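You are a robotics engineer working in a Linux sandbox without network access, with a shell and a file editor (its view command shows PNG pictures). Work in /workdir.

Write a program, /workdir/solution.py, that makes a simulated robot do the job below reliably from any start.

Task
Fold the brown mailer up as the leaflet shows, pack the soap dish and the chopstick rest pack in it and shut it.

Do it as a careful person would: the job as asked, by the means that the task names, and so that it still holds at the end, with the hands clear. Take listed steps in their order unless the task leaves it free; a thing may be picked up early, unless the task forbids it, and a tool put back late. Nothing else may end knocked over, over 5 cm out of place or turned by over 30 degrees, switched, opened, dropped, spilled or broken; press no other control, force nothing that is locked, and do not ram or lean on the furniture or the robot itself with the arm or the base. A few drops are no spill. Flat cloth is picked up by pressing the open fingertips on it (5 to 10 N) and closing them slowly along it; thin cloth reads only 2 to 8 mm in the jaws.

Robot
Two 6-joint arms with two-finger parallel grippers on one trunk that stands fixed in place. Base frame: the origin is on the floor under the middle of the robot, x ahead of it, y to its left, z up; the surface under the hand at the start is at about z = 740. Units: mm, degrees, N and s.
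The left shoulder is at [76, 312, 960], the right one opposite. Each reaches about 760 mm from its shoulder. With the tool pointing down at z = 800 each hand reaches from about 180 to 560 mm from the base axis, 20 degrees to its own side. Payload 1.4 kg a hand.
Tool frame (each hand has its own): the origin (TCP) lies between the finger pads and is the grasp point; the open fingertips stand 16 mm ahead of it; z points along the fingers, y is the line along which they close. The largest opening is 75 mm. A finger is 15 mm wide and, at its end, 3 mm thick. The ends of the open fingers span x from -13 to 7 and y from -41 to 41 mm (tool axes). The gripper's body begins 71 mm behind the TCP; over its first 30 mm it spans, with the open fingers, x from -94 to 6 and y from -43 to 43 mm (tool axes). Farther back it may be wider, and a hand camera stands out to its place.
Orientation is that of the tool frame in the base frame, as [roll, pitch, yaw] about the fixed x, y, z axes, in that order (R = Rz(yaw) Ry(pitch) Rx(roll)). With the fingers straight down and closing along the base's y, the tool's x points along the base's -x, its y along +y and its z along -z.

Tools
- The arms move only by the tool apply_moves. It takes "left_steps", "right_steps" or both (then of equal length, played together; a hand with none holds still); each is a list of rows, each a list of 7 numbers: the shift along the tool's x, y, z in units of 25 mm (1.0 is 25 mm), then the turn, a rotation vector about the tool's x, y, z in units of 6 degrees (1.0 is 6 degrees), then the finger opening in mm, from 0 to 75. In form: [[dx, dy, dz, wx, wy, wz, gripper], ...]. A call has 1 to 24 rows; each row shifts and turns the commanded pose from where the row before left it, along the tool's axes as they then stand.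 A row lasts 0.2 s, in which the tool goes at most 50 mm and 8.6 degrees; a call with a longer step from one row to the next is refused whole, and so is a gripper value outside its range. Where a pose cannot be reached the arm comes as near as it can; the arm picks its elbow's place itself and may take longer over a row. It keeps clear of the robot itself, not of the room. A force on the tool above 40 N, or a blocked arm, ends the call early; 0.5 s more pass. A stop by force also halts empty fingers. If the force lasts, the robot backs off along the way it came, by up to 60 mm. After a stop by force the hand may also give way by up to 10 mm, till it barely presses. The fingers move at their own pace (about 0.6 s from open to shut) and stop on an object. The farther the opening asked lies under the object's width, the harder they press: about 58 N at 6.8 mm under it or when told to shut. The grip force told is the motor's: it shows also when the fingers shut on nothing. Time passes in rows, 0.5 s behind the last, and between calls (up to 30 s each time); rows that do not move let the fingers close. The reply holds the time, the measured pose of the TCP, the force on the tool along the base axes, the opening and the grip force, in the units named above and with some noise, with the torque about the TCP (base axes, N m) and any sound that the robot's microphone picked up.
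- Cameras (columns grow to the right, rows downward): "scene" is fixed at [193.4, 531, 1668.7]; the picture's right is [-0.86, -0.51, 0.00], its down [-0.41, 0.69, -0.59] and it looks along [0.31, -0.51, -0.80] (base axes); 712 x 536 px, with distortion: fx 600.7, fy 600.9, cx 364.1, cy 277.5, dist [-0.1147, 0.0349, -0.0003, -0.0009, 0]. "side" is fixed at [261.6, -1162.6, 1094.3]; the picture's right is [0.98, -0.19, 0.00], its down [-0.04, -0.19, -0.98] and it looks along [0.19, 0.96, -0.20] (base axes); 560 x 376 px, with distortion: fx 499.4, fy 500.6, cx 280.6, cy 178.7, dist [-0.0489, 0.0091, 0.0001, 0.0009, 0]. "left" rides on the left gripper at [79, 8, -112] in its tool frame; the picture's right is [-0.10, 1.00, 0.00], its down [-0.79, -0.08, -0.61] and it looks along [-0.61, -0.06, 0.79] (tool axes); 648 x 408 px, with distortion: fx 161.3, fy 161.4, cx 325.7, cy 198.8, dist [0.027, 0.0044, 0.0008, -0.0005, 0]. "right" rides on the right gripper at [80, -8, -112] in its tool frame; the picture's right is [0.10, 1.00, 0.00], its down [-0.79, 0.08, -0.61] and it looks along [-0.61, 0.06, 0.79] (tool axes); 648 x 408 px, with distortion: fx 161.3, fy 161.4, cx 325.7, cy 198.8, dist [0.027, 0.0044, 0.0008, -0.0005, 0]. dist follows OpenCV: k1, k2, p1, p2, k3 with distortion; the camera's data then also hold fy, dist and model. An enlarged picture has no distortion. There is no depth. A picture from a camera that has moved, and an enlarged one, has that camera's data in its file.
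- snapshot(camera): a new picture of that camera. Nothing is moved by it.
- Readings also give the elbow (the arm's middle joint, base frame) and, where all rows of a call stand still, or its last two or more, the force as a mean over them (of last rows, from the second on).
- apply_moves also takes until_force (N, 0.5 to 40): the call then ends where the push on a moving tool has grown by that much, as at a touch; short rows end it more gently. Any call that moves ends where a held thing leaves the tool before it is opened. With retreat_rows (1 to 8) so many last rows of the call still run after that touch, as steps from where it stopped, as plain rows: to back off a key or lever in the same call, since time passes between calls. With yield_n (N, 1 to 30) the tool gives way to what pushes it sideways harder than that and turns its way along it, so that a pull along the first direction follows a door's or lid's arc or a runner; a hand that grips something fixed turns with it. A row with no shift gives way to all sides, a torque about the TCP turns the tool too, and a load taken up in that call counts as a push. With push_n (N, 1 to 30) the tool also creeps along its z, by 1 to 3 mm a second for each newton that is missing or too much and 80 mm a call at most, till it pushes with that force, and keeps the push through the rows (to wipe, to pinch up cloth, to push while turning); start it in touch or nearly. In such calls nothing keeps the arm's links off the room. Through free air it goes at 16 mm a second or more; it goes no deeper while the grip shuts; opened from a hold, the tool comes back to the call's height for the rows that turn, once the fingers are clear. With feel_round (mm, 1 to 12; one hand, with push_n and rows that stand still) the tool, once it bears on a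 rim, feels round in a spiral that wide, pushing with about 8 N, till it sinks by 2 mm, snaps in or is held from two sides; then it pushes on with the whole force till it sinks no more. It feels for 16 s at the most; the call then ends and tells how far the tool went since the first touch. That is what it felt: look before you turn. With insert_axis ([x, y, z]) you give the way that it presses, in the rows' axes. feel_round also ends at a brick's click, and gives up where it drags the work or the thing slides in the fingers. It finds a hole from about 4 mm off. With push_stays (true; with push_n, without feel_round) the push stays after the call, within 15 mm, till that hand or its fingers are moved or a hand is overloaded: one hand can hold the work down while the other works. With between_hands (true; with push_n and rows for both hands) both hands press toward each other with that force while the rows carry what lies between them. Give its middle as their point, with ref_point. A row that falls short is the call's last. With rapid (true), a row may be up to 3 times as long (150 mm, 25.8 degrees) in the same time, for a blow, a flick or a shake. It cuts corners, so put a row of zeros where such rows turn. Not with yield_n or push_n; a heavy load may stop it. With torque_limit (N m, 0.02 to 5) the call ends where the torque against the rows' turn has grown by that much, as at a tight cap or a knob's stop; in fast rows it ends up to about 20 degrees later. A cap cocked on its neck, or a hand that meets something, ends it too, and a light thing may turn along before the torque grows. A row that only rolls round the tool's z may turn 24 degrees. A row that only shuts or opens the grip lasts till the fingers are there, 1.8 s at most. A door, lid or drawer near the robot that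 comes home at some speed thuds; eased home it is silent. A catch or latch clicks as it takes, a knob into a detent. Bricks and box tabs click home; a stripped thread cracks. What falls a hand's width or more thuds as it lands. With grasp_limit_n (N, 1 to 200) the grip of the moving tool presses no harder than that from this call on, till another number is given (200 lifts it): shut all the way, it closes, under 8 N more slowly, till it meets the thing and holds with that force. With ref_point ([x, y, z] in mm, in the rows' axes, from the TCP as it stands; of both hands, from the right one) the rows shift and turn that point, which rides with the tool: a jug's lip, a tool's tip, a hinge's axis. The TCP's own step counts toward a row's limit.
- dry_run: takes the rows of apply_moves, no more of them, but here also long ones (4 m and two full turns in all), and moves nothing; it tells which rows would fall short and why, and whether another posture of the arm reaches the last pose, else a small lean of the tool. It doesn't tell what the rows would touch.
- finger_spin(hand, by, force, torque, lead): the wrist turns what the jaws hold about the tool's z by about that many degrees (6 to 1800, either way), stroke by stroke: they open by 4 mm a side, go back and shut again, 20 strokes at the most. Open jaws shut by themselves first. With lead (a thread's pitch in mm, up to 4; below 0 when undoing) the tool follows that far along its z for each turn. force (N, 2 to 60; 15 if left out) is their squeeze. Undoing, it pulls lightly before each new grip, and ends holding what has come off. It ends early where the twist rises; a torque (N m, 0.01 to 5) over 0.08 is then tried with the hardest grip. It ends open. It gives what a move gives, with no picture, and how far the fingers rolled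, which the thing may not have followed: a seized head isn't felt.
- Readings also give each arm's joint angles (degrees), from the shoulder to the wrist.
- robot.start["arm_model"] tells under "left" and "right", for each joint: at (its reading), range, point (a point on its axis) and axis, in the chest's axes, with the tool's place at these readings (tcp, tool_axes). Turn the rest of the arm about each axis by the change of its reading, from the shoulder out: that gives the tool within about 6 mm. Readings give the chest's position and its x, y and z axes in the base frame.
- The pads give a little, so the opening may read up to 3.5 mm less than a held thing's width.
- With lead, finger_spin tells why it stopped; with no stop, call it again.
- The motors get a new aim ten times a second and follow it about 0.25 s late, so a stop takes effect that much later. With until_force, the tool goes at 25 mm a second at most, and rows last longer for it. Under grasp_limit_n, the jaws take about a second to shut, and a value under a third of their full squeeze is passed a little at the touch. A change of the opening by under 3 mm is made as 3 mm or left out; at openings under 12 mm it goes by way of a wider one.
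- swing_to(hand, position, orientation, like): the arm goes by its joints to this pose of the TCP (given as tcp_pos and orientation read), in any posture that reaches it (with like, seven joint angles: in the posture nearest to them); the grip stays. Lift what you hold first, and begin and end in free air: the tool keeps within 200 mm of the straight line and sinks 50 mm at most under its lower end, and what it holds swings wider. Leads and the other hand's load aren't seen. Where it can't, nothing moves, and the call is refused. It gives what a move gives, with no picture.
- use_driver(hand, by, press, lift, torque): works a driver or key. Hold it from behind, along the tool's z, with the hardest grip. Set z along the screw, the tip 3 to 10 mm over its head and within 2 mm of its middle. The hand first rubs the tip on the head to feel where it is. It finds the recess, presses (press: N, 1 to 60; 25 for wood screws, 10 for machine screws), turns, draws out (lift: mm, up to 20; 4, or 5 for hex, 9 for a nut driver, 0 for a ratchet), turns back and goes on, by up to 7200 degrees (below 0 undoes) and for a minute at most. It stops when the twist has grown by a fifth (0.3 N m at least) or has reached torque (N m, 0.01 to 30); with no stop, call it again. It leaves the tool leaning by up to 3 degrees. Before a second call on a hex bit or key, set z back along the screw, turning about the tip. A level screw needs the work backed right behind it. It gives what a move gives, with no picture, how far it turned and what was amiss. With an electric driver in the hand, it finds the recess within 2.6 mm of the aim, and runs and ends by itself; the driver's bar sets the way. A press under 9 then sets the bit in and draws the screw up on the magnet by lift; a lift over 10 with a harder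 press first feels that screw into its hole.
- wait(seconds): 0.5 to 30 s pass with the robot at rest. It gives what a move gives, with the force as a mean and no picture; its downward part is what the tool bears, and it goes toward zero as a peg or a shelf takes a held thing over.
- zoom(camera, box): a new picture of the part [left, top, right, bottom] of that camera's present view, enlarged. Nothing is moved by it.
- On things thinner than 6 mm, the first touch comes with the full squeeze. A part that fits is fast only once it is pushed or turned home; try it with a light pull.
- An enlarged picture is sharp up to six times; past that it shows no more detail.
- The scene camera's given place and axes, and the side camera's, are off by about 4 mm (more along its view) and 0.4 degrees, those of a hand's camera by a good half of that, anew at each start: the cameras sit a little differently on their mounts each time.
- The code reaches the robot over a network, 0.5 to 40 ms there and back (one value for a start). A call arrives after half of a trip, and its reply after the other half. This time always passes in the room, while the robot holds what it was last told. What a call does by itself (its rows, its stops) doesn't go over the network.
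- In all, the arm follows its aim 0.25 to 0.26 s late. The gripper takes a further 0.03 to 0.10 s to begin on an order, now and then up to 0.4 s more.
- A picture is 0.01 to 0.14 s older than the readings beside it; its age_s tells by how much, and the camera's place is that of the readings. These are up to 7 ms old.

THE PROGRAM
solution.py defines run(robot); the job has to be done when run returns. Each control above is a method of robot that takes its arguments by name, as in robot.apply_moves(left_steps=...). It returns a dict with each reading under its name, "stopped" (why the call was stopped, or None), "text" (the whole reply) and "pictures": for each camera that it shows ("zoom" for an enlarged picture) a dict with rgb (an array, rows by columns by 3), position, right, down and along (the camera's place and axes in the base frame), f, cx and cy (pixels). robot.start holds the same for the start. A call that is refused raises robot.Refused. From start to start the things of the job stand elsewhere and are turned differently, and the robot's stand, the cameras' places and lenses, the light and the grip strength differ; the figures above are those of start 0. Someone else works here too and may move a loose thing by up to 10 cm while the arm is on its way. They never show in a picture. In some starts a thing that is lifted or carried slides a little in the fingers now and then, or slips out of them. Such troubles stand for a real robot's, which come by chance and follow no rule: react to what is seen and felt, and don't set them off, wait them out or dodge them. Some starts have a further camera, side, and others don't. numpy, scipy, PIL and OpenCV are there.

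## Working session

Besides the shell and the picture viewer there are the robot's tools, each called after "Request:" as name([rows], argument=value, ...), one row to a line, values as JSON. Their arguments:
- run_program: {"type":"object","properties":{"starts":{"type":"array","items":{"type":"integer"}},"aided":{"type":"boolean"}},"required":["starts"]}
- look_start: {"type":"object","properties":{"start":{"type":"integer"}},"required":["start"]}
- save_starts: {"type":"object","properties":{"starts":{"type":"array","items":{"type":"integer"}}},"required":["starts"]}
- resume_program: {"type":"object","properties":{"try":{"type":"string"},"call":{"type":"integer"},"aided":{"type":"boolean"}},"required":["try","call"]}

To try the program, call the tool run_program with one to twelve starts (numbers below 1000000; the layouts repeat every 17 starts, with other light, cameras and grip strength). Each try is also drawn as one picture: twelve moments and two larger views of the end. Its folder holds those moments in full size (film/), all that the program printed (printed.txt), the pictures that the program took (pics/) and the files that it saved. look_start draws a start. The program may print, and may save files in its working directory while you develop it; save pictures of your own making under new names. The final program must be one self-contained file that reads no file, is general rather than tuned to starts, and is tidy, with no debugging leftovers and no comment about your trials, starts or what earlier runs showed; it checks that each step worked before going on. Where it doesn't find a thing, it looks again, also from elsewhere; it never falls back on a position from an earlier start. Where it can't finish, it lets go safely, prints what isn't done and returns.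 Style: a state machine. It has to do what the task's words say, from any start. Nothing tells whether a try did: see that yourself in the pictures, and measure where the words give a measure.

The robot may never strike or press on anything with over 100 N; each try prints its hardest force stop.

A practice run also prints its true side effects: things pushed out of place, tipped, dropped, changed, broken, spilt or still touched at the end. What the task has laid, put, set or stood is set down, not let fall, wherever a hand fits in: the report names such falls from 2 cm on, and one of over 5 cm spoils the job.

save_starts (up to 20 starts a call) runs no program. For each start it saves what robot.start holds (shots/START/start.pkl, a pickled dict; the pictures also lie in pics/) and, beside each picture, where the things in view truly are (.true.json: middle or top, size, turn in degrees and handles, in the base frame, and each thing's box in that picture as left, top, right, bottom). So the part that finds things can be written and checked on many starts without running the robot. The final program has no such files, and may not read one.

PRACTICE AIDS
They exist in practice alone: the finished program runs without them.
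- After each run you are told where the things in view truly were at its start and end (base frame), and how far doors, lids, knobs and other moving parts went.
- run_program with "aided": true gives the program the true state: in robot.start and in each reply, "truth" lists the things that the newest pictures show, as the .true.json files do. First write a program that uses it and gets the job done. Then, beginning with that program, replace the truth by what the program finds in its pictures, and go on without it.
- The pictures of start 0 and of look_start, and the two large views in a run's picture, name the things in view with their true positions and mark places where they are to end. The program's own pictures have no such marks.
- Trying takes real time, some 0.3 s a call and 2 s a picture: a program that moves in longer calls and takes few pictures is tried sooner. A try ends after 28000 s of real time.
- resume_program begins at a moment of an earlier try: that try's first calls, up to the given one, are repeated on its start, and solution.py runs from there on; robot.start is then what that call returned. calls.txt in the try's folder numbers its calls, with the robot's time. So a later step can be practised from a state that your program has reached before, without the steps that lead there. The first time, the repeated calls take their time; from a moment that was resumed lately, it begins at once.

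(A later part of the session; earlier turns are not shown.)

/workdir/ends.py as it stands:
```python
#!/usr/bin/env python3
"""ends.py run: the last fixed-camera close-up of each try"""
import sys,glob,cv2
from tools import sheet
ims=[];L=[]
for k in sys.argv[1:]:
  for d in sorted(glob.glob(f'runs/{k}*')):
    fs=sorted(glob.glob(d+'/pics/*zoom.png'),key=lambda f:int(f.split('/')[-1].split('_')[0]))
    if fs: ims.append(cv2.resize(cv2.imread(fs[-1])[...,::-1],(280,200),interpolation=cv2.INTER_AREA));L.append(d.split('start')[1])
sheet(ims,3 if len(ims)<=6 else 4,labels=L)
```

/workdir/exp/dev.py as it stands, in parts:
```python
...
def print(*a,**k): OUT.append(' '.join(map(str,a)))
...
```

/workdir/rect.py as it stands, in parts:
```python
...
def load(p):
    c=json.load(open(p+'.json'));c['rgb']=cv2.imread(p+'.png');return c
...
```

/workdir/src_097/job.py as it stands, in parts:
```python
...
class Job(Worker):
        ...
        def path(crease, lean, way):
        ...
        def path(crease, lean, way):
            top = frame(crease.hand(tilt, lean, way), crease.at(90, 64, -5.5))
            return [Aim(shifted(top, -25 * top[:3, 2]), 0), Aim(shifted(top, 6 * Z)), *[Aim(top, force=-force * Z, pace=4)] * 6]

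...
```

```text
truly, at the end (base frame, mm): brown mailer middle [416.0, -1.0, 741.0], turned -89.0 degrees; soap dish middle [422.0, 30.0, 752.0], turned 1.0 degrees; brown mailer inside top [420.0, -1.0, 743.0], turned -89.0 degrees; chopstick rest pack middle [429.0, -34.0, 751.0], turned 1.0 degrees; brown mailer right wall top middle [417.0, -97.0, 802.0], turned to 88.7 degrees (shut 90.0, open 0.0); brown mailer left wall top middle [415.0, 94.0, 801.0], turned to 93.1 degrees (shut 90.0, open 0.0); brown mailer left front ear middle [382.0, 93.0, 771.0], turned to 89.9 degrees (shut 90.0, open 0.0); brown mailer right outer wall middle [417.0, -100.0, 772.0], turned to 89.5 degrees (shut 90.0, open 0.0); brown mailer left outer wall middle [415.0, 97.0, 772.0], turned to 89.6 degrees (shut 90.0, open 0.0); brown mailer right inner wall middle [417.0, -93.0, 772.0], turned to 90.6 degrees (shut 90.0, open 0.0); brown mailer left inner wall middle [415.0, 90.0, 772.0], turned to 86.2 degrees (shut 90.0, open 0.0); brown mailer right lid wing middle [417.0, -86.0, 777.0], turned to 96.4 degrees (shut 90.0, open 0.0); brown mailer left lid wing middle [415.0, 83.0, 777.0], turned to 96.4 degrees (shut 90.0, open 0.0); brown mailer right back ear middle [448.0, -96.0, 770.0], turned to 89.5 degrees (shut 90.0, open 0.0); brown mailer left back ear middle [446.0, 94.0, 770.0], turned to 89.9 degrees (shut 90.0, open 0.0); brown mailer front wall middle [358.0, -2.0, 771.0], turned to 89.2 degrees (shut 90.0, open 0.0)
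truly, parts that move: brown mailer right inner wall turns from 90 (shut) to 0 (open) degrees: 0 at the start, 0 to 110 on the way, 90.6 at the end; brown mailer left inner wall turns from 90 (shut) to 0 (open) degrees: 0 at the start, 0 to 108.9 on the way, 86.2 at the end; brown mailer left front ear turns from 90 (shut) to 0 (open) degrees: -0 at the start, -23.8 to 172 on the way, 89.9 at the end; brown mailer right wall top turns from 90 (shut) to 0 (open) degrees: 0 at the start, -0.2 to 97.9 on the way, 88.7 at the end; brown mailer left wall top turns from 90 (shut) to 0 (open) degrees: 0 at the start, -0.3 to 97.9 on the way, 93.1 at the end; brown mailer right back ear turns from 90 (shut) to 0 (open) degrees: 0 at the start, -58.8 to 166.8 on the way, 89.5 at the end; brown mailer right lid wing turns from 90 (shut) to 0 (open) degrees: 0 at the start, -0.1 to 172 on the way, 96.4 at the end; brown mailer right outer wall turns from 90 (shut) to 0 (open) degrees: -0 at the start, -0.1 to 90.7 on the way, 89.5 at the end
The mailer is folded, packed and shut.

start 1018: the program ran to its end; ended at 940 s after 744 calls; force stops 1, the hardest at 40 N; side effects: none; picture: runs/098_start1018/film.png
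truly, at the start (base frame, mm): brown mailer middle [308.0, -14.0, 741.0], turned -83.0 degrees; soap dish middle [432.0, 314.0, 749.0], turned 18.0 degrees; brown mailer inside top [312.0, -13.0, 743.0], turned -83.0 degrees; chopstick rest pack middle [316.0, -324.0, 748.0], turned 71.0 degrees; brown mailer right inner wall middle [332.0, -207.0, 741.0], turned to 0.0 degrees (shut 90.0, open 0.0); brown mailer right wall top middle [328.0, -174.0, 741.0], turned to 0.0 degrees (shut 90.0, open 0.0); brown mailer left outer wall middle [292.0, 114.0, 741.0], turned to -0.0 degrees (shut 90.0, open 0.0); brown mailer right outer wall middle [323.0, -141.0, 741.0], turned to -0.0 degrees (shut 90.0, open 0.0); brown mailer left wall top middle [288.0, 147.0, 741.0], turned to 0.0 degrees (shut 90.0, open 0.0); brown mailer left back ear middle [379.0, 116.0, 741.0], turned to 0.0 degrees (shut 90.0, open 0.0); brown mailer left inner wall middle [284.0, 179.0, 741.0], turned to 0.0 degrees (shut 90.0, open 0.0); brown mailer right back ear middle [408.0, -123.0, 741.0], turned to 0.0 degrees (shut 90.0, open 0.0); brown mailer left front ear middle [208.0, 95.0, 741.0], turned to -0.0 degrees (shut 90.0, open 0.0); brown mailer right front ear middle [237.0, -144.0, 741.0], turned to -0.0 degrees (shut 90.0, open 0.0); brown mailer back wall middle [395.0, -3.0, 741.0], turned to -0.0 degrees (shut 90.0, open 0.0); brown mailer left lid wing middle [467.0, 116.0, 741.0], turned to 0.0 degrees (shut 90.0, open 0.0)
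truly, at the end (base frame, mm): brown mailer middle [405.0, 1.0, 741.0], turned -91.0 degrees; soap dish middle [410.0, 33.0, 752.0], turned -1.0 degrees; brown mailer inside top [409.0, 1.0, 743.0], turned -91.0 degrees; chopstick rest pack middle [415.0, -35.0, 751.0], turned -2.0 degrees; brown mailer left wall top middle [407.0, 96.0, 801.0], turned to 92.8 degrees (shut 90.0, open 0.0); brown mailer right wall top middle [403.0, -94.0, 801.0], turned to 92.8 degrees (shut 90.0, open 0.0); brown mailer left front ear middle [375.0, 97.0, 771.0], turned to 89.9 degrees (shut 90.0, open 0.0); brown mailer left outer wall middle [407.0, 100.0, 772.0], turned to 89.6 degrees (shut 90.0, open 0.0); brown mailer right front ear middle [370.0, -93.0, 771.0], turned to 89.6 degrees (shut 90.0, open 0.0); brown mailer right outer wall middle [403.0, -97.0, 772.0], turned to 89.6 degrees (shut 90.0, open 0.0); brown mailer left inner wall middle [407.0, 92.0, 772.0], turned to 86.5 degrees (shut 90.0, open 0.0); brown mailer left lid wing middle [407.0, 86.0, 777.0], turned to 95.8 degrees (shut 90.0, open 0.0); brown mailer right inner wall middle [403.0, -90.0, 772.0], turned to 86.5 degrees (shut 90.0, open 0.0); brown mailer right lid wing middle [404.0, -83.0, 777.0], turned to 96.4 degrees (shut 90.0, open 0.0); brown mailer left back ear middle [439.0, 95.0, 770.0], turned to 90.0 degrees (shut 90.0, open 0.0); brown mailer right back ear middle [434.0, -95.0, 770.0], turned to 89.6 degrees (shut 90.0, open 0.0)
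truly, parts that move: brown mailer right inner wall turns from 90 (shut) to 0 (open) degrees: 0 at the start, 0 to 111.2 on the way, 86.5 at the end; brown mailer right wall top turns from 90 (shut) to 0 (open) degrees: 0 at the start, -0.2 to 97.8 on the way, 92.8 at the end; brown mailer left outer wall turns from 90 (shut) to 0 (open) degrees: -0 at the start, -0.1 to 90.6 on the way, 89.6 at the end; brown mailer right outer wall turns from 90 (shut) to 0 (open) degrees: -0 at the start, -0.1 to 90.7 on the way, 89.6 at the end; brown mailer left wall top turns from 90 (shut) to 0 (open) degrees: 0 at the start, -0.3 to 98.2 on the way, 92.8 at the end; brown mailer left back ear turns from 90 (shut) to 0 (open) degrees: 0 at the start, -60.6 to 162.4 on the way, 90 at the end; brown mailer left inner wall turns from 90 (shut) to 0 (open) degrees: 0 at the start, 0 to 111.2 on the way, 86.5 at the end; brown mailer right back ear turns from 90 (shut) to 0 (open) degrees: 0 at the start, -60.6 to 162.8 on the way, 89.6 at the end
roll_side: stopped in row 16 (left hand): the force on the tool passed its limit at 40 N (the readings are from after the stop); the commanded pose is now the measured one
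pack: the chopstick rest pack is not in the hand
The mailer is folded, packed and shut.

start 1019: the program ran to its end; ended at 859 s after 654 calls; force stops 0; side effects: none; picture: runs/098_start1019/film.png
truly, at the start (base frame, mm): brown mailer middle [419.0, -31.0, 741.0], turned -25.0 degrees; soap dish middle [572.0, 294.0, 749.0], turned 156.0 degrees; brown mailer inside top [421.0, -27.0, 743.0], turned -25.0 degrees; chopstick rest pack middle [379.0, -406.0, 748.0], turned 163.0 degrees; brown mailer left back ear middle [347.0, 98.0, 741.0], turned to 0.0 degrees (shut 90.0, open 0.0); brown mailer left lid wing middle [395.0, 173.0, 741.0], turned to 0.0 degrees (shut 90.0, open 0.0); brown mailer left wall top middle [273.0, 38.0, 741.0], turned to 0.0 degrees (shut 90.0, open 0.0); brown mailer left inner wall middle [243.0, 52.0, 741.0], turned to 0.0 degrees (shut 90.0, open 0.0); brown mailer left outer wall middle [303.0, 24.0, 741.0], turned to -0.0 degrees (shut 90.0, open 0.0); brown mailer front wall middle [382.0, -110.0, 741.0], turned to 0.0 degrees (shut 90.0, open 0.0); brown mailer back wall middle [457.0, 49.0, 741.0], turned to -0.0 degrees (shut 90.0, open 0.0); brown mailer lid middle [493.0, 126.0, 741.0], turned to -0.0 degrees (shut 90.0, open 0.0); brown mailer left front ear middle [274.0, -58.0, 741.0], turned to -0.0 degrees (shut 90.0, open 0.0); brown mailer right front ear middle [492.0, -160.0, 741.0], turned to -0.0 degrees (shut 90.0, open 0.0); brown mailer tuck flap middle [528.0, 201.0, 741.0], turned to -0.0 degrees (shut 90.0, open 0.0); brown mailer right outer wall middle [536.0, -85.0, 741.0], turned to -0.0 degrees (shut 90.0, open 0.0)
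truly, at the end (base frame, mm): brown mailer middle [404.0, 5.0, 741.0], turned -87.0 degrees; soap dish middle [406.0, 39.0, 752.0], turned -176.0 degrees; brown mailer inside top [408.0, 5.0, 743.0], turned -87.0 degrees; chopstick rest pack middle [414.0, -28.0, 751.0], turned -179.0 degrees; brown mailer left wall top middle [400.0, 100.0, 801.0], turned to 91.7 degrees (shut 90.0, open 0.0); brown mailer left front ear middle [367.0, 98.0, 771.0], turned to 90.0 degrees (shut 90.0, open 0.0); brown mailer right wall top middle [408.0, -90.0, 801.0], turned to 92.7 degrees (shut 90.0, open 0.0); brown mailer left outer wall middle [400.0, 103.0, 772.0], turned to 89.6 degrees (shut 90.0, open 0.0); brown mailer right front ear middle [376.0, -91.0, 771.0], turned to 89.7 degrees (shut 90.0, open 0.0); brown mailer left inner wall middle [400.0, 96.0, 772.0], turned to 87.6 degrees (shut 90.0, open 0.0); brown mailer right outer wall middle [409.0, -93.0, 772.0], turned to 89.6 degrees (shut 90.0, open 0.0); brown mailer left lid wing middle [401.0, 90.0, 777.0], turned to 95.5 degrees (shut 90.0, open 0.0); brown mailer left back ear middle [431.0, 101.0, 770.0], turned to 90.0 degrees (shut 90.0, open 0.0); brown mailer right inner wall middle [408.0, -86.0, 772.0], turned to 86.6 degrees (shut 90.0, open 0.0); brown mailer right lid wing middle [408.0, -80.0, 777.0], turned to 95.0 degrees (shut 90.0, open 0.0); brown mailer right back ear middle [440.0, -89.0, 770.0], turned to 89.5 degrees (shut 90.0, open 0.0)
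truly, parts that move: brown mailer left back ear turns from 90 (shut) to 0 (open) degrees: 0 at the start, -61.4 to 164.9 on the way, 90 at the end; brown mailer left lid wing turns from 90 (shut) to 0 (open) degrees: 0 at the start, 0 to 172 on the way, 95.5 at the end; brown mailer left wall top turns from 90 (shut) to 0 (open) degrees: 0 at the start, 0 to 98 on the way, 91.7 at the end; brown mailer left inner wall turns from 90 (shut) to 0 (open) degrees: 0 at the start, 0 to 110.9 on the way, 87.6 at the end; brown mailer left outer wall turns from 90 (shut) to 0 (open) degrees: -0 at the start, -0.1 to 90.7 on the way, 89.6 at the end; brown mailer front wall turns from 90 (shut) to 0 (open) degrees: 0 at the start, 0 to 149.2 on the way, 89.2 at the end; brown mailer back wall turns from 90 (shut) to 0 (open) degrees: -0 at the start, -0 to 157.2 on the way, 91.2 at the end; brown mailer lid turns from 90 (shut) to 0 (open) degrees: -0 at the start, -50 to 91.1 on the way, 91.1 at the end
The mailer is folded, packed and shut.

start 1020: the program ran to its end; ended at 907 s after 709 calls; force stops 1, the hardest at 40 N; side effects: none; picture: runs/098_start1020/film.png
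truly, at the start (base frame, mm): brown mailer middle [444.0, 57.0, 741.0], turned -72.0 degrees; soap dish middle [617.0, 342.0, 749.0], turned -66.0 degrees; brown mailer inside top [448.0, 58.0, 743.0], turned -72.0 degrees; chopstick rest pack middle [515.0, -277.0, 748.0], turned -124.0 degrees; brown mailer right front ear middle [400.0, -85.0, 741.0], turned to -0.0 degrees (shut 90.0, open 0.0); brown mailer front wall middle [362.0, 29.0, 741.0], turned to 0.0 degrees (shut 90.0, open 0.0); brown mailer right outer wall middle [485.0, -65.0, 741.0], turned to -0.0 degrees (shut 90.0, open 0.0); brown mailer right wall top middle [495.0, -97.0, 741.0], turned to 0.0 degrees (shut 90.0, open 0.0); brown mailer right inner wall middle [506.0, -128.0, 741.0], turned to 0.0 degrees (shut 90.0, open 0.0); brown mailer left front ear middle [325.0, 144.0, 741.0], turned to -0.0 degrees (shut 90.0, open 0.0); brown mailer right back ear middle [564.0, -30.0, 741.0], turned to 0.0 degrees (shut 90.0, open 0.0); brown mailer back wall middle [528.0, 84.0, 741.0], turned to -0.0 degrees (shut 90.0, open 0.0); brown mailer left outer wall middle [404.0, 179.0, 741.0], turned to -0.0 degrees (shut 90.0, open 0.0); brown mailer left inner wall middle [383.0, 241.0, 741.0], turned to 0.0 degrees (shut 90.0, open 0.0); brown mailer left wall top middle [393.0, 210.0, 741.0], turned to 0.0 degrees (shut 90.0, open 0.0); brown mailer right lid wing middle [644.0, 8.0, 741.0], turned to 0.0 degrees (shut 90.0, open 0.0)
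truly, at the end (base frame, mm): brown mailer middle [388.0, -3.0, 741.0], turned -89.0 degrees; soap dish middle [395.0, 33.0, 752.0], turned -179.0 degrees; brown mailer inside top [392.0, -3.0, 743.0], turned -89.0 degrees; chopstick rest pack middle [400.0, -33.0, 751.0], turned -180.0 degrees; brown mailer left wall top middle [386.0, 92.0, 801.0], turned to 92.9 degrees (shut 90.0, open 0.0); brown mailer right wall top middle [389.0, -98.0, 801.0], turned to 92.6 degrees (shut 90.0, open 0.0); brown mailer left front ear middle [353.0, 91.0, 771.0], turned to 90.0 degrees (shut 90.0, open 0.0); brown mailer right front ear middle [357.0, -99.0, 771.0], turned to 89.6 degrees (shut 90.0, open 0.0); brown mailer left outer wall middle [386.0, 95.0, 772.0], turned to 89.6 degrees (shut 90.0, open 0.0); brown mailer right outer wall middle [390.0, -102.0, 772.0], turned to 89.6 degrees (shut 90.0, open 0.0); brown mailer left inner wall middle [386.0, 88.0, 772.0], turned to 86.4 degrees (shut 90.0, open 0.0); brown mailer right inner wall middle [389.0, -95.0, 772.0], turned to 86.7 degrees (shut 90.0, open 0.0); brown mailer left lid wing middle [386.0, 82.0, 777.0], turned to 95.2 degrees (shut 90.0, open 0.0); brown mailer right lid wing middle [390.0, -88.0, 777.0], turned to 96.0 degrees (shut 90.0, open 0.0); brown mailer left back ear middle [417.0, 92.0, 770.0], turned to 90.0 degrees (shut 90.0, open 0.0); brown mailer right back ear middle [421.0, -98.0, 770.0], turned to 89.5 degrees (shut 90.0, open 0.0)
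truly, parts that move: brown mailer right front ear turns from 90 (shut) to 0 (open) degrees: -0 at the start, -25.9 to 171.9 on the way, 89.6 at the end; brown mailer front wall turns from 90 (shut) to 0 (open) degrees: 0 at the start, 0 to 147.3 on the way, 89.2 at the end; brown mailer right outer wall turns from 90 (shut) to 0 (open) degrees: -0 at the start, -0.1 to 90.6 on the way, 89.6 at the end; brown mailer right wall top turns from 90 (shut) to 0 (open) degrees: 0 at the start, 0 to 97.7 on the way, 92.6 at the end; brown mailer right inner wall turns from 90 (shut) to 0 (open) degrees: 0 at the start, 0 to 110.1 on the way, 86.7 at the end; brown mailer left front ear turns from 90 (shut) to 0 (open) degrees: -0 at the start, -25.9 to 171.9 on the way, 90 at the end; brown mailer right back ear turns from 90 (shut) to 0 (open) degrees: 0 at the start, -60.6 to 159.7 on the way, 89.5 at the end; brown mailer back wall turns from 90 (shut) to 0 (open) degrees: -0 at the start, -0 to 156.9 on the way, 91.2 at the end
roll_side: stopped in row 14 (right hand): the force on the tool passed its limit at 40 N (the readings are from after the stop); the commanded pose is now the measured one
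The mailer is folded, packed and shut.

start 1021: the program ran to its end; ended at 879 s after 697 calls; force stops 0; side effects: none; picture: runs/098_start1021/film.png
truly, at the start (base frame, mm): brown mailer middle [334.0, 83.0, 741.0], turned -93.0 degrees; soap dish middle [587.0, 351.0, 749.0], turned -81.0 degrees; brown mailer inside top [338.0, 83.0, 743.0], turned -93.0 degrees; chopstick rest pack middle [560.0, -179.0, 748.0], turned 108.0 degrees; brown mailer left inner wall middle [342.0, 278.0, 741.0], turned to 0.0 degrees (shut 90.0, open 0.0); brown mailer left wall top middle [341.0, 245.0, 741.0], turned to 0.0 degrees (shut 90.0, open 0.0); brown mailer right inner wall middle [325.0, -111.0, 741.0], turned to 0.0 degrees (shut 90.0, open 0.0); brown mailer left outer wall middle [339.0, 212.0, 741.0], turned to -0.0 degrees (shut 90.0, open 0.0); brown mailer left front ear middle [253.0, 207.0, 741.0], turned to -0.0 degrees (shut 90.0, open 0.0); brown mailer right wall top middle [327.0, -79.0, 741.0], turned to 0.0 degrees (shut 90.0, open 0.0)
truly, at the end (base frame, mm): brown mailer middle [403.0, 2.0, 741.0], turned -91.0 degrees; soap dish middle [410.0, 35.0, 752.0], turned 178.0 degrees; brown mailer inside top [407.0, 2.0, 743.0], turned -91.0 degrees; chopstick rest pack middle [413.0, -30.0, 751.0], turned -5.0 degrees; brown mailer right wall top middle [401.0, -93.0, 801.0], turned to 92.7 degrees (shut 90.0, open 0.0); brown mailer left wall top middle [406.0, 97.0, 801.0], turned to 92.8 degrees (shut 90.0, open 0.0); brown mailer right front ear middle [368.0, -93.0, 771.0], turned to 89.6 degrees (shut 90.0, open 0.0); brown mailer left front ear middle [373.0, 98.0, 771.0], turned to 89.6 degrees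 (shut 90.0, open 0.0); brown mailer right outer wall middle [401.0, -97.0, 772.0], turned to 89.6 degrees (shut 90.0, open 0.0); brown mailer left outer wall middle [406.0, 100.0, 772.0], turned to 89.6 degrees (shut 90.0, open 0.0); brown mailer right inner wall middle [401.0, -90.0, 772.0], turned to 86.6 degrees (shut 90.0, open 0.0); brown mailer right lid wing middle [402.0, -83.0, 777.0], turned to 96.3 degrees (shut 90.0, open 0.0); brown mailer left inner wall middle [406.0, 93.0, 772.0], turned to 86.6 degrees (shut 90.0, open 0.0); brown mailer right back ear middle [432.0, -94.0, 770.0], turned to 89.5 degrees (shut 90.0, open 0.0); brown mailer left lid wing middle [406.0, 86.0, 777.0], turned to 96.2 degrees (shut 90.0, open 0.0); brown mailer left back ear middle [437.0, 96.0, 770.0], turned to 89.5 degrees (shut 90.0, open 0.0)
truly, parts that move: brown mailer left inner wall turns from 90 (shut) to 0 (open) degrees: 0 at the start, 0 to 108.3 on the way, 86.6 at the end; brown mailer left wall top turns from 90 (shut) to 0 (open) degrees: 0 at the start, -0.3 to 98 on the way, 92.8 at the end; brown mailer right inner wall turns from 90 (shut) to 0 (open) degrees: 0 at the start, 0 to 106.6 on the way, 86.6 at the end; brown mailer left outer wall turns from 90 (shut) to 0 (open) degrees: -0 at the start, -0.1 to 90.6 on the way, 89.6 at the end; brown mailer left front ear turns from 90 (shut) to 0 (open) degrees: -0 at the start, -28.9 to 172 on the way, 89.6 at the end; brown mailer right wall top turns from 90 (shut) to 0 (open) degrees: 0 at the start, -0.4 to 97.9 on the way, 92.7 at the end; brown mailer left back ear turns from 90 (shut) to 0 (open) degrees: 0 at the start, -60.8 to 161.3 on the way, 89.5 at the end; brown mailer left lid wing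 turns from 90 (shut) to 0 (open) degrees: 0 at the start, 0 to 172 on the way, 96.2 at the end
The mailer is folded, packed and shut.

start 1022: the program ran to its end; ended at 840 s after 652 calls; force stops 0; side effects: none; picture: runs/098_start1022/film.png
truly, at the start (base frame, mm): brown mailer middle [379.0, 149.0, 741.0], turned 112.0 degrees; soap dish middle [340.0, 439.0, 749.0], turned 82.0 degrees; brown mailer inside top [376.0, 147.0, 743.0], turned 112.0 degrees; chopstick rest pack middle [334.0, -142.0, 748.0], turned -159.0 degrees; brown mailer left lid wing middle [258.0, -17.0, 741.0], turned to 0.0 degrees (shut 90.0, open 0.0); brown mailer left back ear middle [344.0, 5.0, 741.0], turned to 0.0 degrees (shut 90.0, open 0.0); brown mailer lid middle [218.0, 85.0, 741.0], turned to -0.0 degrees (shut 90.0, open 0.0); brown mailer back wall middle [298.0, 116.0, 741.0], turned to -0.0 degrees (shut 90.0, open 0.0); brown mailer tuck flap middle [142.0, 54.0, 741.0], turned to -0.0 degrees (shut 90.0, open 0.0); brown mailer left outer wall middle [427.0, 29.0, 741.0], turned to -0.0 degrees (shut 90.0, open 0.0); brown mailer right inner wall middle [307.0, 330.0, 741.0], turned to 0.0 degrees (shut 90.0, open 0.0); brown mailer left wall top middle [439.0, -2.0, 741.0], turned to 0.0 degrees (shut 90.0, open 0.0); brown mailer left inner wall middle [451.0, -32.0, 741.0], turned to 0.0 degrees (shut 90.0, open 0.0); brown mailer right wall top middle [319.0, 299.0, 741.0], turned to 0.0 degrees (shut 90.0, open 0.0); brown mailer right outer wall middle [332.0, 268.0, 741.0], turned to -0.0 degrees (shut 90.0, open 0.0); brown mailer right front ear middle [415.0, 292.0, 741.0], turned to -0.0 degrees (shut 90.0, open 0.0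)
truly, at the end (base frame, mm): brown mailer middle [396.0, -1.0, 741.0], turned -91.0 degrees; soap dish middle [402.0, 31.0, 752.0], turned -2.0 degrees; brown mailer inside top [400.0, -2.0, 743.0], turned -91.0 degrees; chopstick rest pack middle [406.0, -39.0, 751.0], turned 179.0 degrees; brown mailer left wall top middle [399.0, 94.0, 801.0], turned to 92.8 degrees (shut 90.0, open 0.0); brown mailer right wall top middle [394.0, -97.0, 801.0], turned to 92.7 degrees (shut 90.0, open 0.0); brown mailer left front ear middle [366.0, 94.0, 771.0], turned to 89.6 degrees (shut 90.0, open 0.0); brown mailer right front ear middle [361.0, -96.0, 771.0], turned to 89.7 degrees (shut 90.0, open 0.0); brown mailer left outer wall middle [399.0, 97.0, 772.0], turned to 89.6 degrees (shut 90.0, open 0.0); brown mailer right outer wall middle [394.0, -100.0, 772.0], turned to 89.6 degrees (shut 90.0, open 0.0); brown mailer left inner wall middle [398.0, 90.0, 772.0], turned to 86.5 degrees (shut 90.0, open 0.0); brown mailer right inner wall middle [394.0, -93.0, 772.0], turned to 86.7 degrees (shut 90.0, open 0.0); brown mailer left lid wing middle [399.0, 84.0, 777.0], turned to 95.3 degrees (shut 90.0, open 0.0); brown mailer right lid wing middle [395.0, -86.0, 777.0], turned to 95.8 degrees (shut 90.0, open 0.0); brown mailer left back ear middle [430.0, 93.0, 770.0], turned to 89.6 degrees (shut 90.0, open 0.0); brown mailer right back ear middle [425.0, -97.0, 770.0], turned to 89.5 degrees (shut 90.0, open 0.0)
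truly, parts that move: brown mailer left lid wing turns from 90 (shut) to 0 (open) degrees: 0 at the start, -0.1 to 172 on the way, 95.3 at the end; brown mailer left back ear turns from 90 (shut) to 0 (open) degrees: 0 at the start, -61.4 to 162.5 on the way, 89.6 at the end; brown mailer lid turns from 90 (shut) to 0 (open) degrees: -0 at the start, -48 to 91.2 on the way, 91.2 at the end; brown mailer back wall turns from 90 (shut) to 0 (open) degrees: -0 at the start, -0 to 157.1 on the way, 91.1 at the end; brown mailer tuck flap turns from 90 (shut) to 0 (open) degrees: -0 at the start, -0 to 110.5 on the way, 88.4 at the end; brown mailer left outer wall turns from 90 (shut) to 0 (open) degrees: -0 at the start, -0.1 to 90.7 on the way, 89.6 at the end; brown mailer right inner wall turns from 90 (shut) to 0 (open) degrees: 0 at the start, 0 to 110.7 on the way, 86.7 at the end; brown mailer left wall top turns from 90 (shut) to 0 (open) degrees: 0 at the start, -0.3 to 97.9 on the way, 92.8 at the end
The mailer is folded, packed and shut.

start 1023: the program ran to its end; ended at 853 s after 664 calls; force stops 0; side effects: none; picture: runs/098_start1023/film.png
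truly, at the start (base frame, mm): brown mailer middle [331.0, 100.0, 741.0], turned -117.0 degrees; soap dish middle [352.0, 438.0, 749.0], turned -134.0 degrees; brown mailer inside top [335.0, 99.0, 743.0], turned -117.0 degrees; chopstick rest pack middle [265.0, -170.0, 748.0], turned -35.0 degrees; brown mailer right outer wall middle [272.0, -14.0, 741.0], turned to -0.0 degrees (shut 90.0, open 0.0); brown mailer right wall top middle [257.0, -43.0, 741.0], turned to 0.0 degrees (shut 90.0, open 0.0); brown mailer right inner wall middle [242.0, -72.0, 741.0], turned to 0.0 degrees (shut 90.0, open 0.0); brown mailer right front ear middle [199.0, 33.0, 741.0], turned to -0.0 degrees (shut 90.0, open 0.0); brown mailer right back ear middle [352.0, -46.0, 741.0], turned to 0.0 degrees (shut 90.0, open 0.0); brown mailer front wall middle [254.0, 141.0, 741.0], turned to 0.0 degrees (shut 90.0, open 0.0); brown mailer back wall middle [409.0, 60.0, 741.0], turned to -0.0 degrees (shut 90.0, open 0.0); brown mailer right lid wing middle [436.0, -77.0, 741.0], turned to 0.0 degrees (shut 90.0, open 0.0); brown mailer left front ear middle [310.0, 247.0, 741.0], turned to -0.0 degrees (shut 90.0, open 0.0); brown mailer left outer wall middle [391.0, 214.0, 741.0], turned to -0.0 degrees (shut 90.0, open 0.0); brown mailer left wall top middle [406.0, 244.0, 741.0], turned to 0.0 degrees (shut 90.0, open 0.0); brown mailer lid middle [485.0, 21.0, 741.0], turned to -0.0 degrees (shut 90.0, open 0.0)
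truly, at the end (base frame, mm): brown mailer middle [403.0, 3.0, 741.0], turned -91.0 degrees; soap dish middle [409.0, 38.0, 752.0], turned 178.0 degrees; brown mailer inside top [407.0, 3.0, 743.0], turned -91.0 degrees; chopstick rest pack middle [414.0, -30.0, 751.0], turned -3.0 degrees; brown mailer left wall top middle [405.0, 99.0, 801.0], turned to 92.6 degrees (shut 90.0, open 0.0); brown mailer right wall top middle [400.0, -92.0, 801.0], turned to 92.8 degrees (shut 90.0, open 0.0); brown mailer left front ear middle [373.0, 99.0, 771.0], turned to 90.0 degrees (shut 90.0, open 0.0); brown mailer right front ear middle [368.0, -91.0, 771.0], turned to 89.7 degrees (shut 90.0, open 0.0); brown mailer left outer wall middle [405.0, 102.0, 772.0], turned to 89.6 degrees (shut 90.0, open 0.0); brown mailer right outer wall middle [400.0, -95.0, 772.0], turned to 89.6 degrees (shut 90.0, open 0.0); brown mailer left inner wall middle [405.0, 95.0, 772.0], turned to 86.7 degrees (shut 90.0, open 0.0); brown mailer right inner wall middle [400.0, -88.0, 772.0], turned to 86.5 degrees (shut 90.0, open 0.0); brown mailer left lid wing middle [405.0, 88.0, 777.0], turned to 95.9 degrees (shut 90.0, open 0.0); brown mailer right lid wing middle [401.0, -81.0, 777.0], turned to 96.3 degrees (shut 90.0, open 0.0); brown mailer right back ear middle [432.0, -92.0, 770.0], turned to 89.5 degrees (shut 90.0, open 0.0); brown mailer left back ear middle [437.0, 97.0, 770.0], turned to 90.1 degrees (shut 90.0, open 0.0)
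truly, parts that move: brown mailer right outer wall turns from 90 (shut) to 0 (open) degrees: -0 at the start, -0 to 90.6 on the way, 89.6 at the end; brown mailer right wall top turns from 90 (shut) to 0 (open) degrees: 0 at the start, -0.4 to 97.7 on the way, 92.8 at the end; brown mailer right inner wall turns from 90 (shut) to 0 (open) degrees: 0 at the start, 0 to 106.7 on the way, 86.5 at the end; brown mailer right front ear turns from 90 (shut) to 0 (open) degrees: -0 at the start, -23.7 to 172 on the way, 89.7 at the end; brown mailer right back ear turns from 90 (shut) to 0 (open) degrees: 0 at the start, -60.3 to 161.1 on the way, 89.5 at the end; brown mailer front wall turns from 90 (shut) to 0 (open) degrees: 0 at the start, 0 to 146.7 on the way, 89.2 at the end; brown mailer back wall turns from 90 (shut) to 0 (open) degrees: -0 at the start, -0 to 156.9 on the way, 91.2 at the end; brown mailer right lid wing turns from 90 (shut) to 0 (open) degrees: 0 at the start, -0.1 to 172 on the way, 96.3 at the end
The mailer is folded, packed and shut.
```

```bash
cd /workdir; ./ends.py 098; cat atf.py; ls runs/098_start1012/pics | tail -12
```

```text
#!/usr/bin/env python3
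"""atf.py run cols scale n..: pictures by call number of a final-build run"""
import sys,glob,cv2
from tools import sheet
d=glob.glob(f'runs/{sys.argv[1]}*')[0]
calls=[int(l.split()[0]) for l in open(d+'/calls.txt') if l[0].isdigit() and l.split()[3] in('zoom','snapshot')]
F=dict(zip(calls,sorted(glob.glob(d+'/pics/*.png'),key=lambda f:int(f.split('/')[-1].split('_')[0]))[-len(calls):]));s=float(sys.argv[3])
ns=[calls[int(n)] if int(n)<0 else int(n) for n in sys.argv[4:]]
sheet([cv2.resize(cv2.imread(F[n])[...,::-1],(int(640*s),int(440*s)),interpolation=cv2.INTER_AREA) for n in ns],int(sys.argv[2]),labels=list(map(str,ns)))
706_left.json
706_left.png
707_right.json
707_right.png
709_zoom.json
709_zoom.png
710_zoom.json
710_zoom.png
711_left.json
711_left.png
712_right.json
712_right.png
```

View /workdir/pics/m.png

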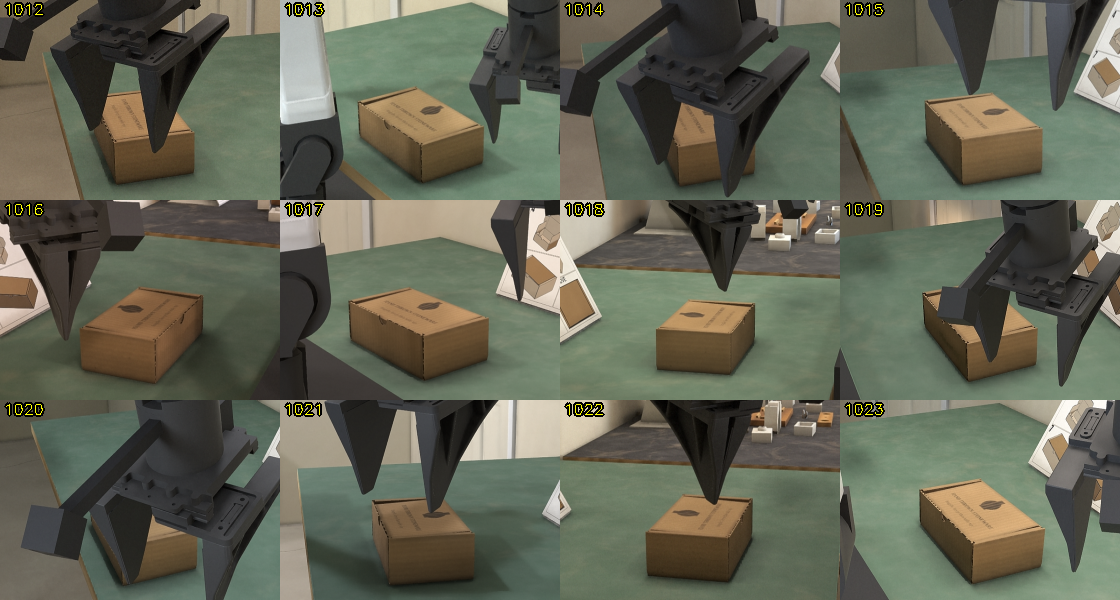

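View /workdir/runs/098_start1012/film.png

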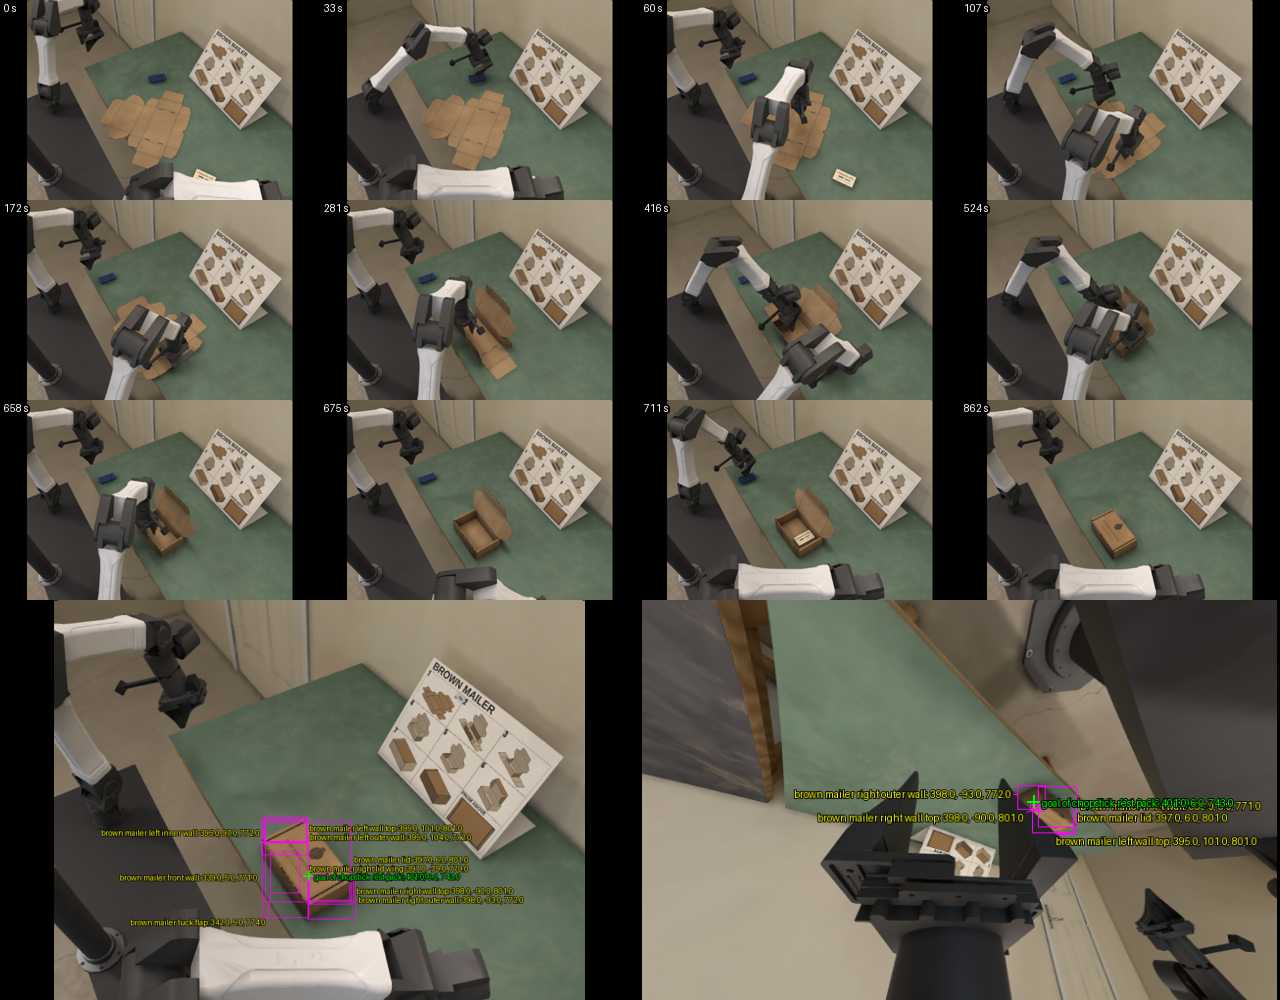

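```bash
cd /workdir && tail -45 runs/098_start1012/calls.txt | cut -c1-60 | awk '{printf "%s %s %s %s | ", $1,$2,$4,$5} END{print ""}'; ./atf.py 098_start1012 3 0.7 -16 -13 -14 -8 -5 -4
```

```text
624 797.0 zoom  | 625 797.0 snapshot  | 626 797.1 snapshot  | 627 802.5 apply_moves  | 628 803.7 apply_moves  | 629 803.7 zoom  | 630 803.7 zoom  | 631 803.8 snapshot  | 632 803.8 snapshot  | 633 809.6 apply_moves  | 634 814.9 apply_moves  | 635 819.2 apply_moves  | 636 819.2 zoom  | 637 819.3 zoom  | 638 819.3 snapshot  | 639 819.4 snapshot  | 640 824.4 apply_moves  | 641 824.4 zoom  | 642 824.5 zoom  | 643 824.5 snapshot  | 644 824.5 snapshot  | 645 826.3 apply_moves  | 646 827.0 apply_moves  | 647 827.7 apply_moves  | 648 828.5 apply_moves  | 649 833.8 apply_moves  | 650 835.9 apply_moves  | 651 839.3 apply_moves  | 652 839.3 zoom  | 653 839.4 zoom  | 654 839.4 snapshot  | 655 839.4 snapshot  | 656 847.9 apply_moves  | 657 849.6 apply_moves  | 658 853.1 apply_moves  | 659 855.5 apply_moves  | 660 855.5 zoom  | 661 855.5 zoom  | 662 855.5 snapshot  | 663 855.6 snapshot  | 664 861.8 apply_moves  | 665 861.8 zoom  | 666 861.9 zoom  | 667 861.9 snapshot  | 668 861.9 snapshot  | 
```

View /workdir/pics/m.png

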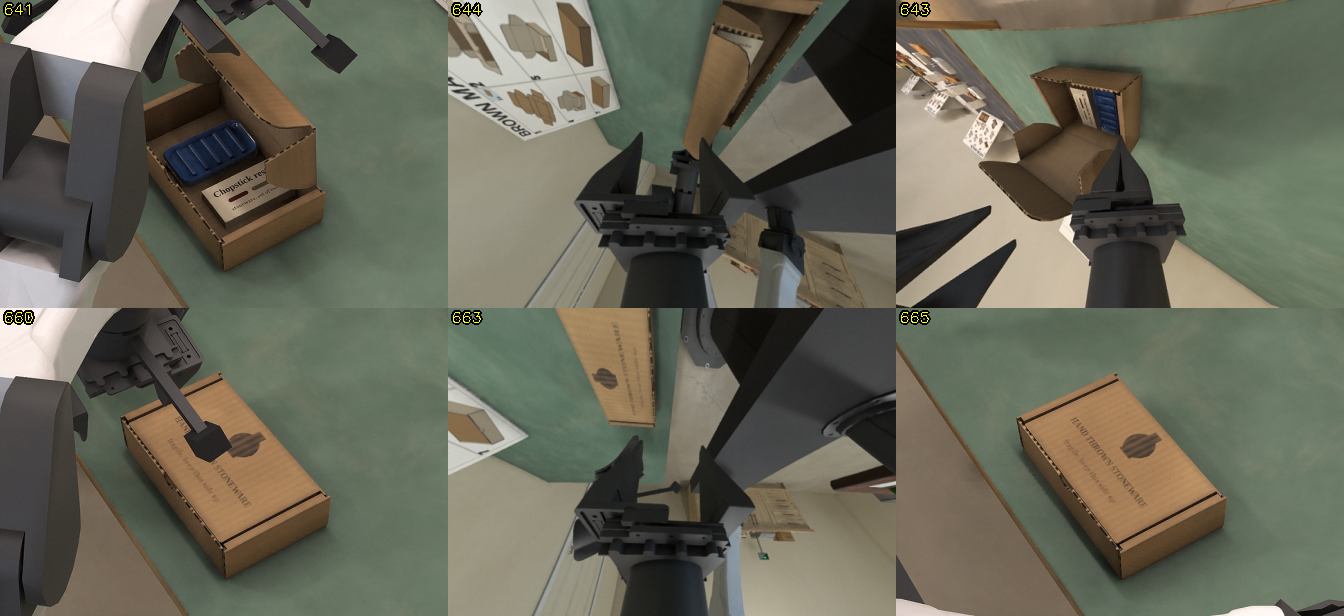

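```bash
cd /workdir && for r in 098_start1018 098_start1020 094_start29; do echo == $r; grep -n -i "stop\|force" runs/$r/calls.txt | cut -c1-200 | head -5; done; head -3 runs/098_start1018/calls.txt | cut -c1-300; grep -l "TROUBLE.*force.*roll_side" runs/0[789]*/out.txt; grep -h "TROUBLE" runs/0[89]*/out.txt | cut -c1-150
```

```text
== 098_start1018
== 098_start1020
== 094_start29
1 2.8 s apply_moves
2 2.9 s snapshot
3 2.9 s snapshot
runs/073_start6/out.txt
runs/078_start6/out.txt
TROUBLE 222 a pose was out of reach lift_edges:1449 lever:1301
TROUBLE 226 the left hand cannot reach [300. 400. 930.] recover:1804 let_go:1147
TROUBLE 230 the left hand cannot reach [300. 400. 930.] recover:1804 let_go:1147
TROUBLE 233 the left hand cannot reach [300. 400. 930.] recover:1804 let_go:1147
TROUBLE 234 the left hand cannot reach [300. 400. 930.] recover:1804 let_go:1147
TROUBLE a pose was out of reach
TROUBLE the left hand cannot reach [373.  79. 828.]
```

```bash
cd /workdir && cat > t38.py <<'E'
import sys
for r in sys.argv[3:]:
    L=[l.split() for l in open(f'runs/{r}/calls.txt') if l[0].isdigit()]
    out=[];t=0
    for n,tt,_,name,*_ in L:
        if int(sys.argv[1])<=int(n)<=int(sys.argv[2]):
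            if name in('zoom','snapshot'):
                if not out or not out[-1].startswith('\n'): out.append(f'\n[{n}]')
            else: out.append(f'{float(tt)-t:.1f}')
        t=float(tt)
    print(r,' '.join(out))
E
python3 t38.py 425 560 098_start1018; python3 t38.py 370 470 098_start1020 094_start29
```

```text
098_start1018 5.4 2.7 1.8 5.2 5.5 2.7 1.9 
[432] 4.9 1.5 
[438] 2.0 5.3 1.3 
[445] 5.0 
[450] 2.5 0.7 0.8 5.3 5.4 1.7 1.9 
[461] 4.1 
[466] 2.4 0.8 0.7 0.8 5.3 5.4 3.0 1.9 
[478] 4.8 
[483] 2.6 0.7 0.7 0.8 5.3 2.8 1.7 4.3 2.1 0.8 0.7 0.7 3.2 
[500] 10.9 
[509] 7.3 0.7 5.3 2.8 1.7 5.8 5.6 2.7 2.0 
[522] 4.8 1.4 
[528] 2.1 1.7 1.8 5.3 1.4 
[537] 4.4 3.6 
[543] 4.1 5.9 2.8 
[550] 3.6 
[558]
098_start1020 
[370] 3.3 0.7 0.7 0.8 3.3 2.6 
[380] 3.0 
[385] 2.8 0.7 0.8 5.3 5.4 1.7 2.0 
[396] 6.6 
[401] 2.6 0.7 0.7 0.8 5.3 5.4 2.9 2.0 
[413] 4.6 
[418] 2.5 0.8 0.7 0.8 5.3 2.8 1.7 4.0 2.1 0.7 0.8 0.7 3.3 
[435] 11.9 
[444] 7.7 0.8 0.7 0.8 5.3 2.8 1.7 2.8 1.9 
[457] 4.8 1.6 
[463] 2.0 1.7 5.4 1.3
094_start29 0.7 0.7 3.4 2.5 
[374] 3.8 
[379] 2.5 0.7 0.7 0.7 5.4 5.5 1.9 1.9 
[391] 4.3 
[396] 2.5 0.7 0.8 0.7 5.3 5.3 3.0 2.1 
[408] 4.6 
[413] 2.9 0.7 0.8 0.7 5.4 2.7 1.7 5.8 2.7 2.0 
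[427] 4.7 1.6 
[433] 1.8 5.4 1.3 
[440] 4.9 
[445] 2.5 0.7 0.7 0.8 5.3 5.4 1.7 1.9 
[457] 4.4 
[462] 2.5 0.7 0.7 0.8 5.3
```

```bash
cd /workdir && grep -H -o "stopped in row [0-9]* ([a-z]* hand): the force on the tool passed its limit at [0-9]* N" runs/*/out.txt runs/*/printed.txt 2>/dev/null | sed 's/the force on the tool passed its limit at//; s/runs.//' | tail -40; cat > t39.py <<'E'
import pickle,glob,numpy as np,os
np.set_printoptions(suppress=True,precision=0,linewidth=200)
for d in sorted(glob.glob('runs/0[89]*')):
    if not os.path.exists(d+'/log.pkl'): continue
    L=pickle.load(open(d+'/log.pkl','rb'));out=[];last=0
    for n,name,kw,r in L:
        if name=='apply_moves' and kw.get('grasp_limit_n')==6:
            h='left' if 'left_steps' in kw else 'right'
            out.append(('' if n==last+1 else f' | {n}{h[0]} ')+('C' if 'click' in r['text'] else '-'));last=n
    if out: print(d[5:],''.join(out))
E
python3 t39.py
```

```text
009_start12/out.txt:stopped in row 6 (right hand):  40 N
024_start12/out.txt:stopped in row 1 (right hand):  40 N
024_start12/out.txt:stopped in row 1 (right hand):  40 N
037_start3/out.txt:stopped in row 22 (left hand):  40 N
037_start3/out.txt:stopped in row 22 (left hand):  40 N
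042_start12/out.txt:stopped in row 3 (right hand):  41 N
042_start12/out.txt:stopped in row 3 (right hand):  41 N
043_start12/out.txt:stopped in row 2 (right hand):  41 N
043_start12/out.txt:stopped in row 2 (right hand):  41 N
044_start12/out.txt:stopped in row 2 (right hand):  71 N
044_start12/out.txt:stopped in row 2 (right hand):  71 N
050_start12/out.txt:stopped in row 4 (left hand):  40 N
050_start12/out.txt:stopped in row 4 (left hand):  40 N
059_start12/out.txt:stopped in row 1 (right hand):  42 N
059_start12/out.txt:stopped in row 1 (right hand):  42 N
067_start14/out.txt:stopped in row 2 (right hand):  40 N
069_start3/out.txt:stopped in row 1 (right hand):  40 N
069_start3/out.txt:stopped in row 2 (right hand):  40 N
069_start3/out.txt:stopped in row 1 (right hand):  50 N
073_start6/out.txt:stopped in row 2 (right hand):  43 N
073_start6/out.txt:stopped in row 2 (right hand):  49 N
073_start6/out.txt:stopped in row 1 (right hand):  49 N
073_start6/out.txt:stopped in row 1 (right hand):  46 N
073_start6/out.txt:stopped in row 9 (right hand):  40 N
078_start6/out.txt:stopped in row 14 (left hand):  43 N
078_start6/out.txt:stopped in row 14 (left hand):  52 N
078_start6/out.txt:stopped in row 14 (left hand):  41 N
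078_start9/out.txt:stopped in row 22 (right hand):  40 N
009_start12/printed.txt:stopped in row 6 (right hand):  40 N
024_start12/printed.txt:stopped in row 1 (right hand):  40 N
037_start3/printed.txt:stopped in row 22 (left hand):  40 N
042_start12/printed.txt:stopped in row 3 (right hand):  41 N
043_start12/printed.txt:stopped in row 2 (right hand):  41 N
044_start12/printed.txt:stopped in row 2 (right hand):  71 N
050_start12/printed.txt:stopped in row 4 (left hand):  40 N
059_start12/printed.txt:stopped in row 1 (right hand):  42 N
094_start1010/printed.txt:stopped in row 6 (left hand):  40 N
094_start29/printed.txt:stopped in row 14 (left hand):  40 N
098_start1018/printed.txt:stopped in row 16 (left hand):  40 N
098_start1020/printed.txt:stopped in row 14 (right hand):  40 N
085_start19  | 349r C | 465l C
085_start21  | 424r C | 541l C
085_start22  | 350r C | 463l -C
085_start23  | 378r -C | 492l C
085_start25  | 353r C | 468l C
085_start27  | 369r -C | 484l C
088_start31  | 425r -C | 493l C
088_start33  | 420r C | 486l -C
093_start17  | 449r C | 514l -C
093_start18  | 492r ---C | 560l C
093_start24  | 388r ---C | 458l -C
093_start26  | 408r C | 472l C
093_start28  | 412r C | 487l -C
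093_start37  | 389r C | 450l -C
096_start1005  | 420r C | 485l --C
096_start1006  | 429r --C | 490l --C
096_start30  | 413r C | 476l C
```

```bash
cd /workdir && python3 t38.py 556 680 098_start1018
```

```text
098_start1018 
[556] 3.6 
[558] 3.5 
[568] 1.8 0.8 0.7 0.7 1.2 3.7 2.8 3.8 2.2 0.7 0.7 0.8 2.9 
[588] 4.0 
[606] 1.8 0.8 0.7 0.7 1.2 3.7 5.2 0.7 0.7 0.8 3.3 2.4 4.0 
[626] 3.9 2.8 
[641] 1.8 0.8 0.7 0.7 1.2 3.1 5.6 1.5 0.8 0.7 0.7 3.2 2.3 4.0 
[662] 3.9 4.6 
[671] 3.8 0.7 0.7 0.8 5.3 2.6
```

```bash
cd /workdir && sed -n '558,608p' runs/098_start1018/calls.txt | awk '{printf "%s%s ", $1,substr($4,1,1)} END{print ""}'; ./atf.py 098_start1018 3 0.7 558 568 570 588 592 594
```

```text
558s 559s 560s 561s 562s 563s 564s 565s 566s 567a 568z 569z 570s 571s 572s 573s 574s 575a 576a 577a 578a 579a 580a 581a 582a 583a 584a 585a 586a 587a 588z 589z 590s 591s 592z 593z 594s 595s 596s 597s 598s 599s 600s 601s 602s 603s 604s 605a 606z 607z 608s 
```

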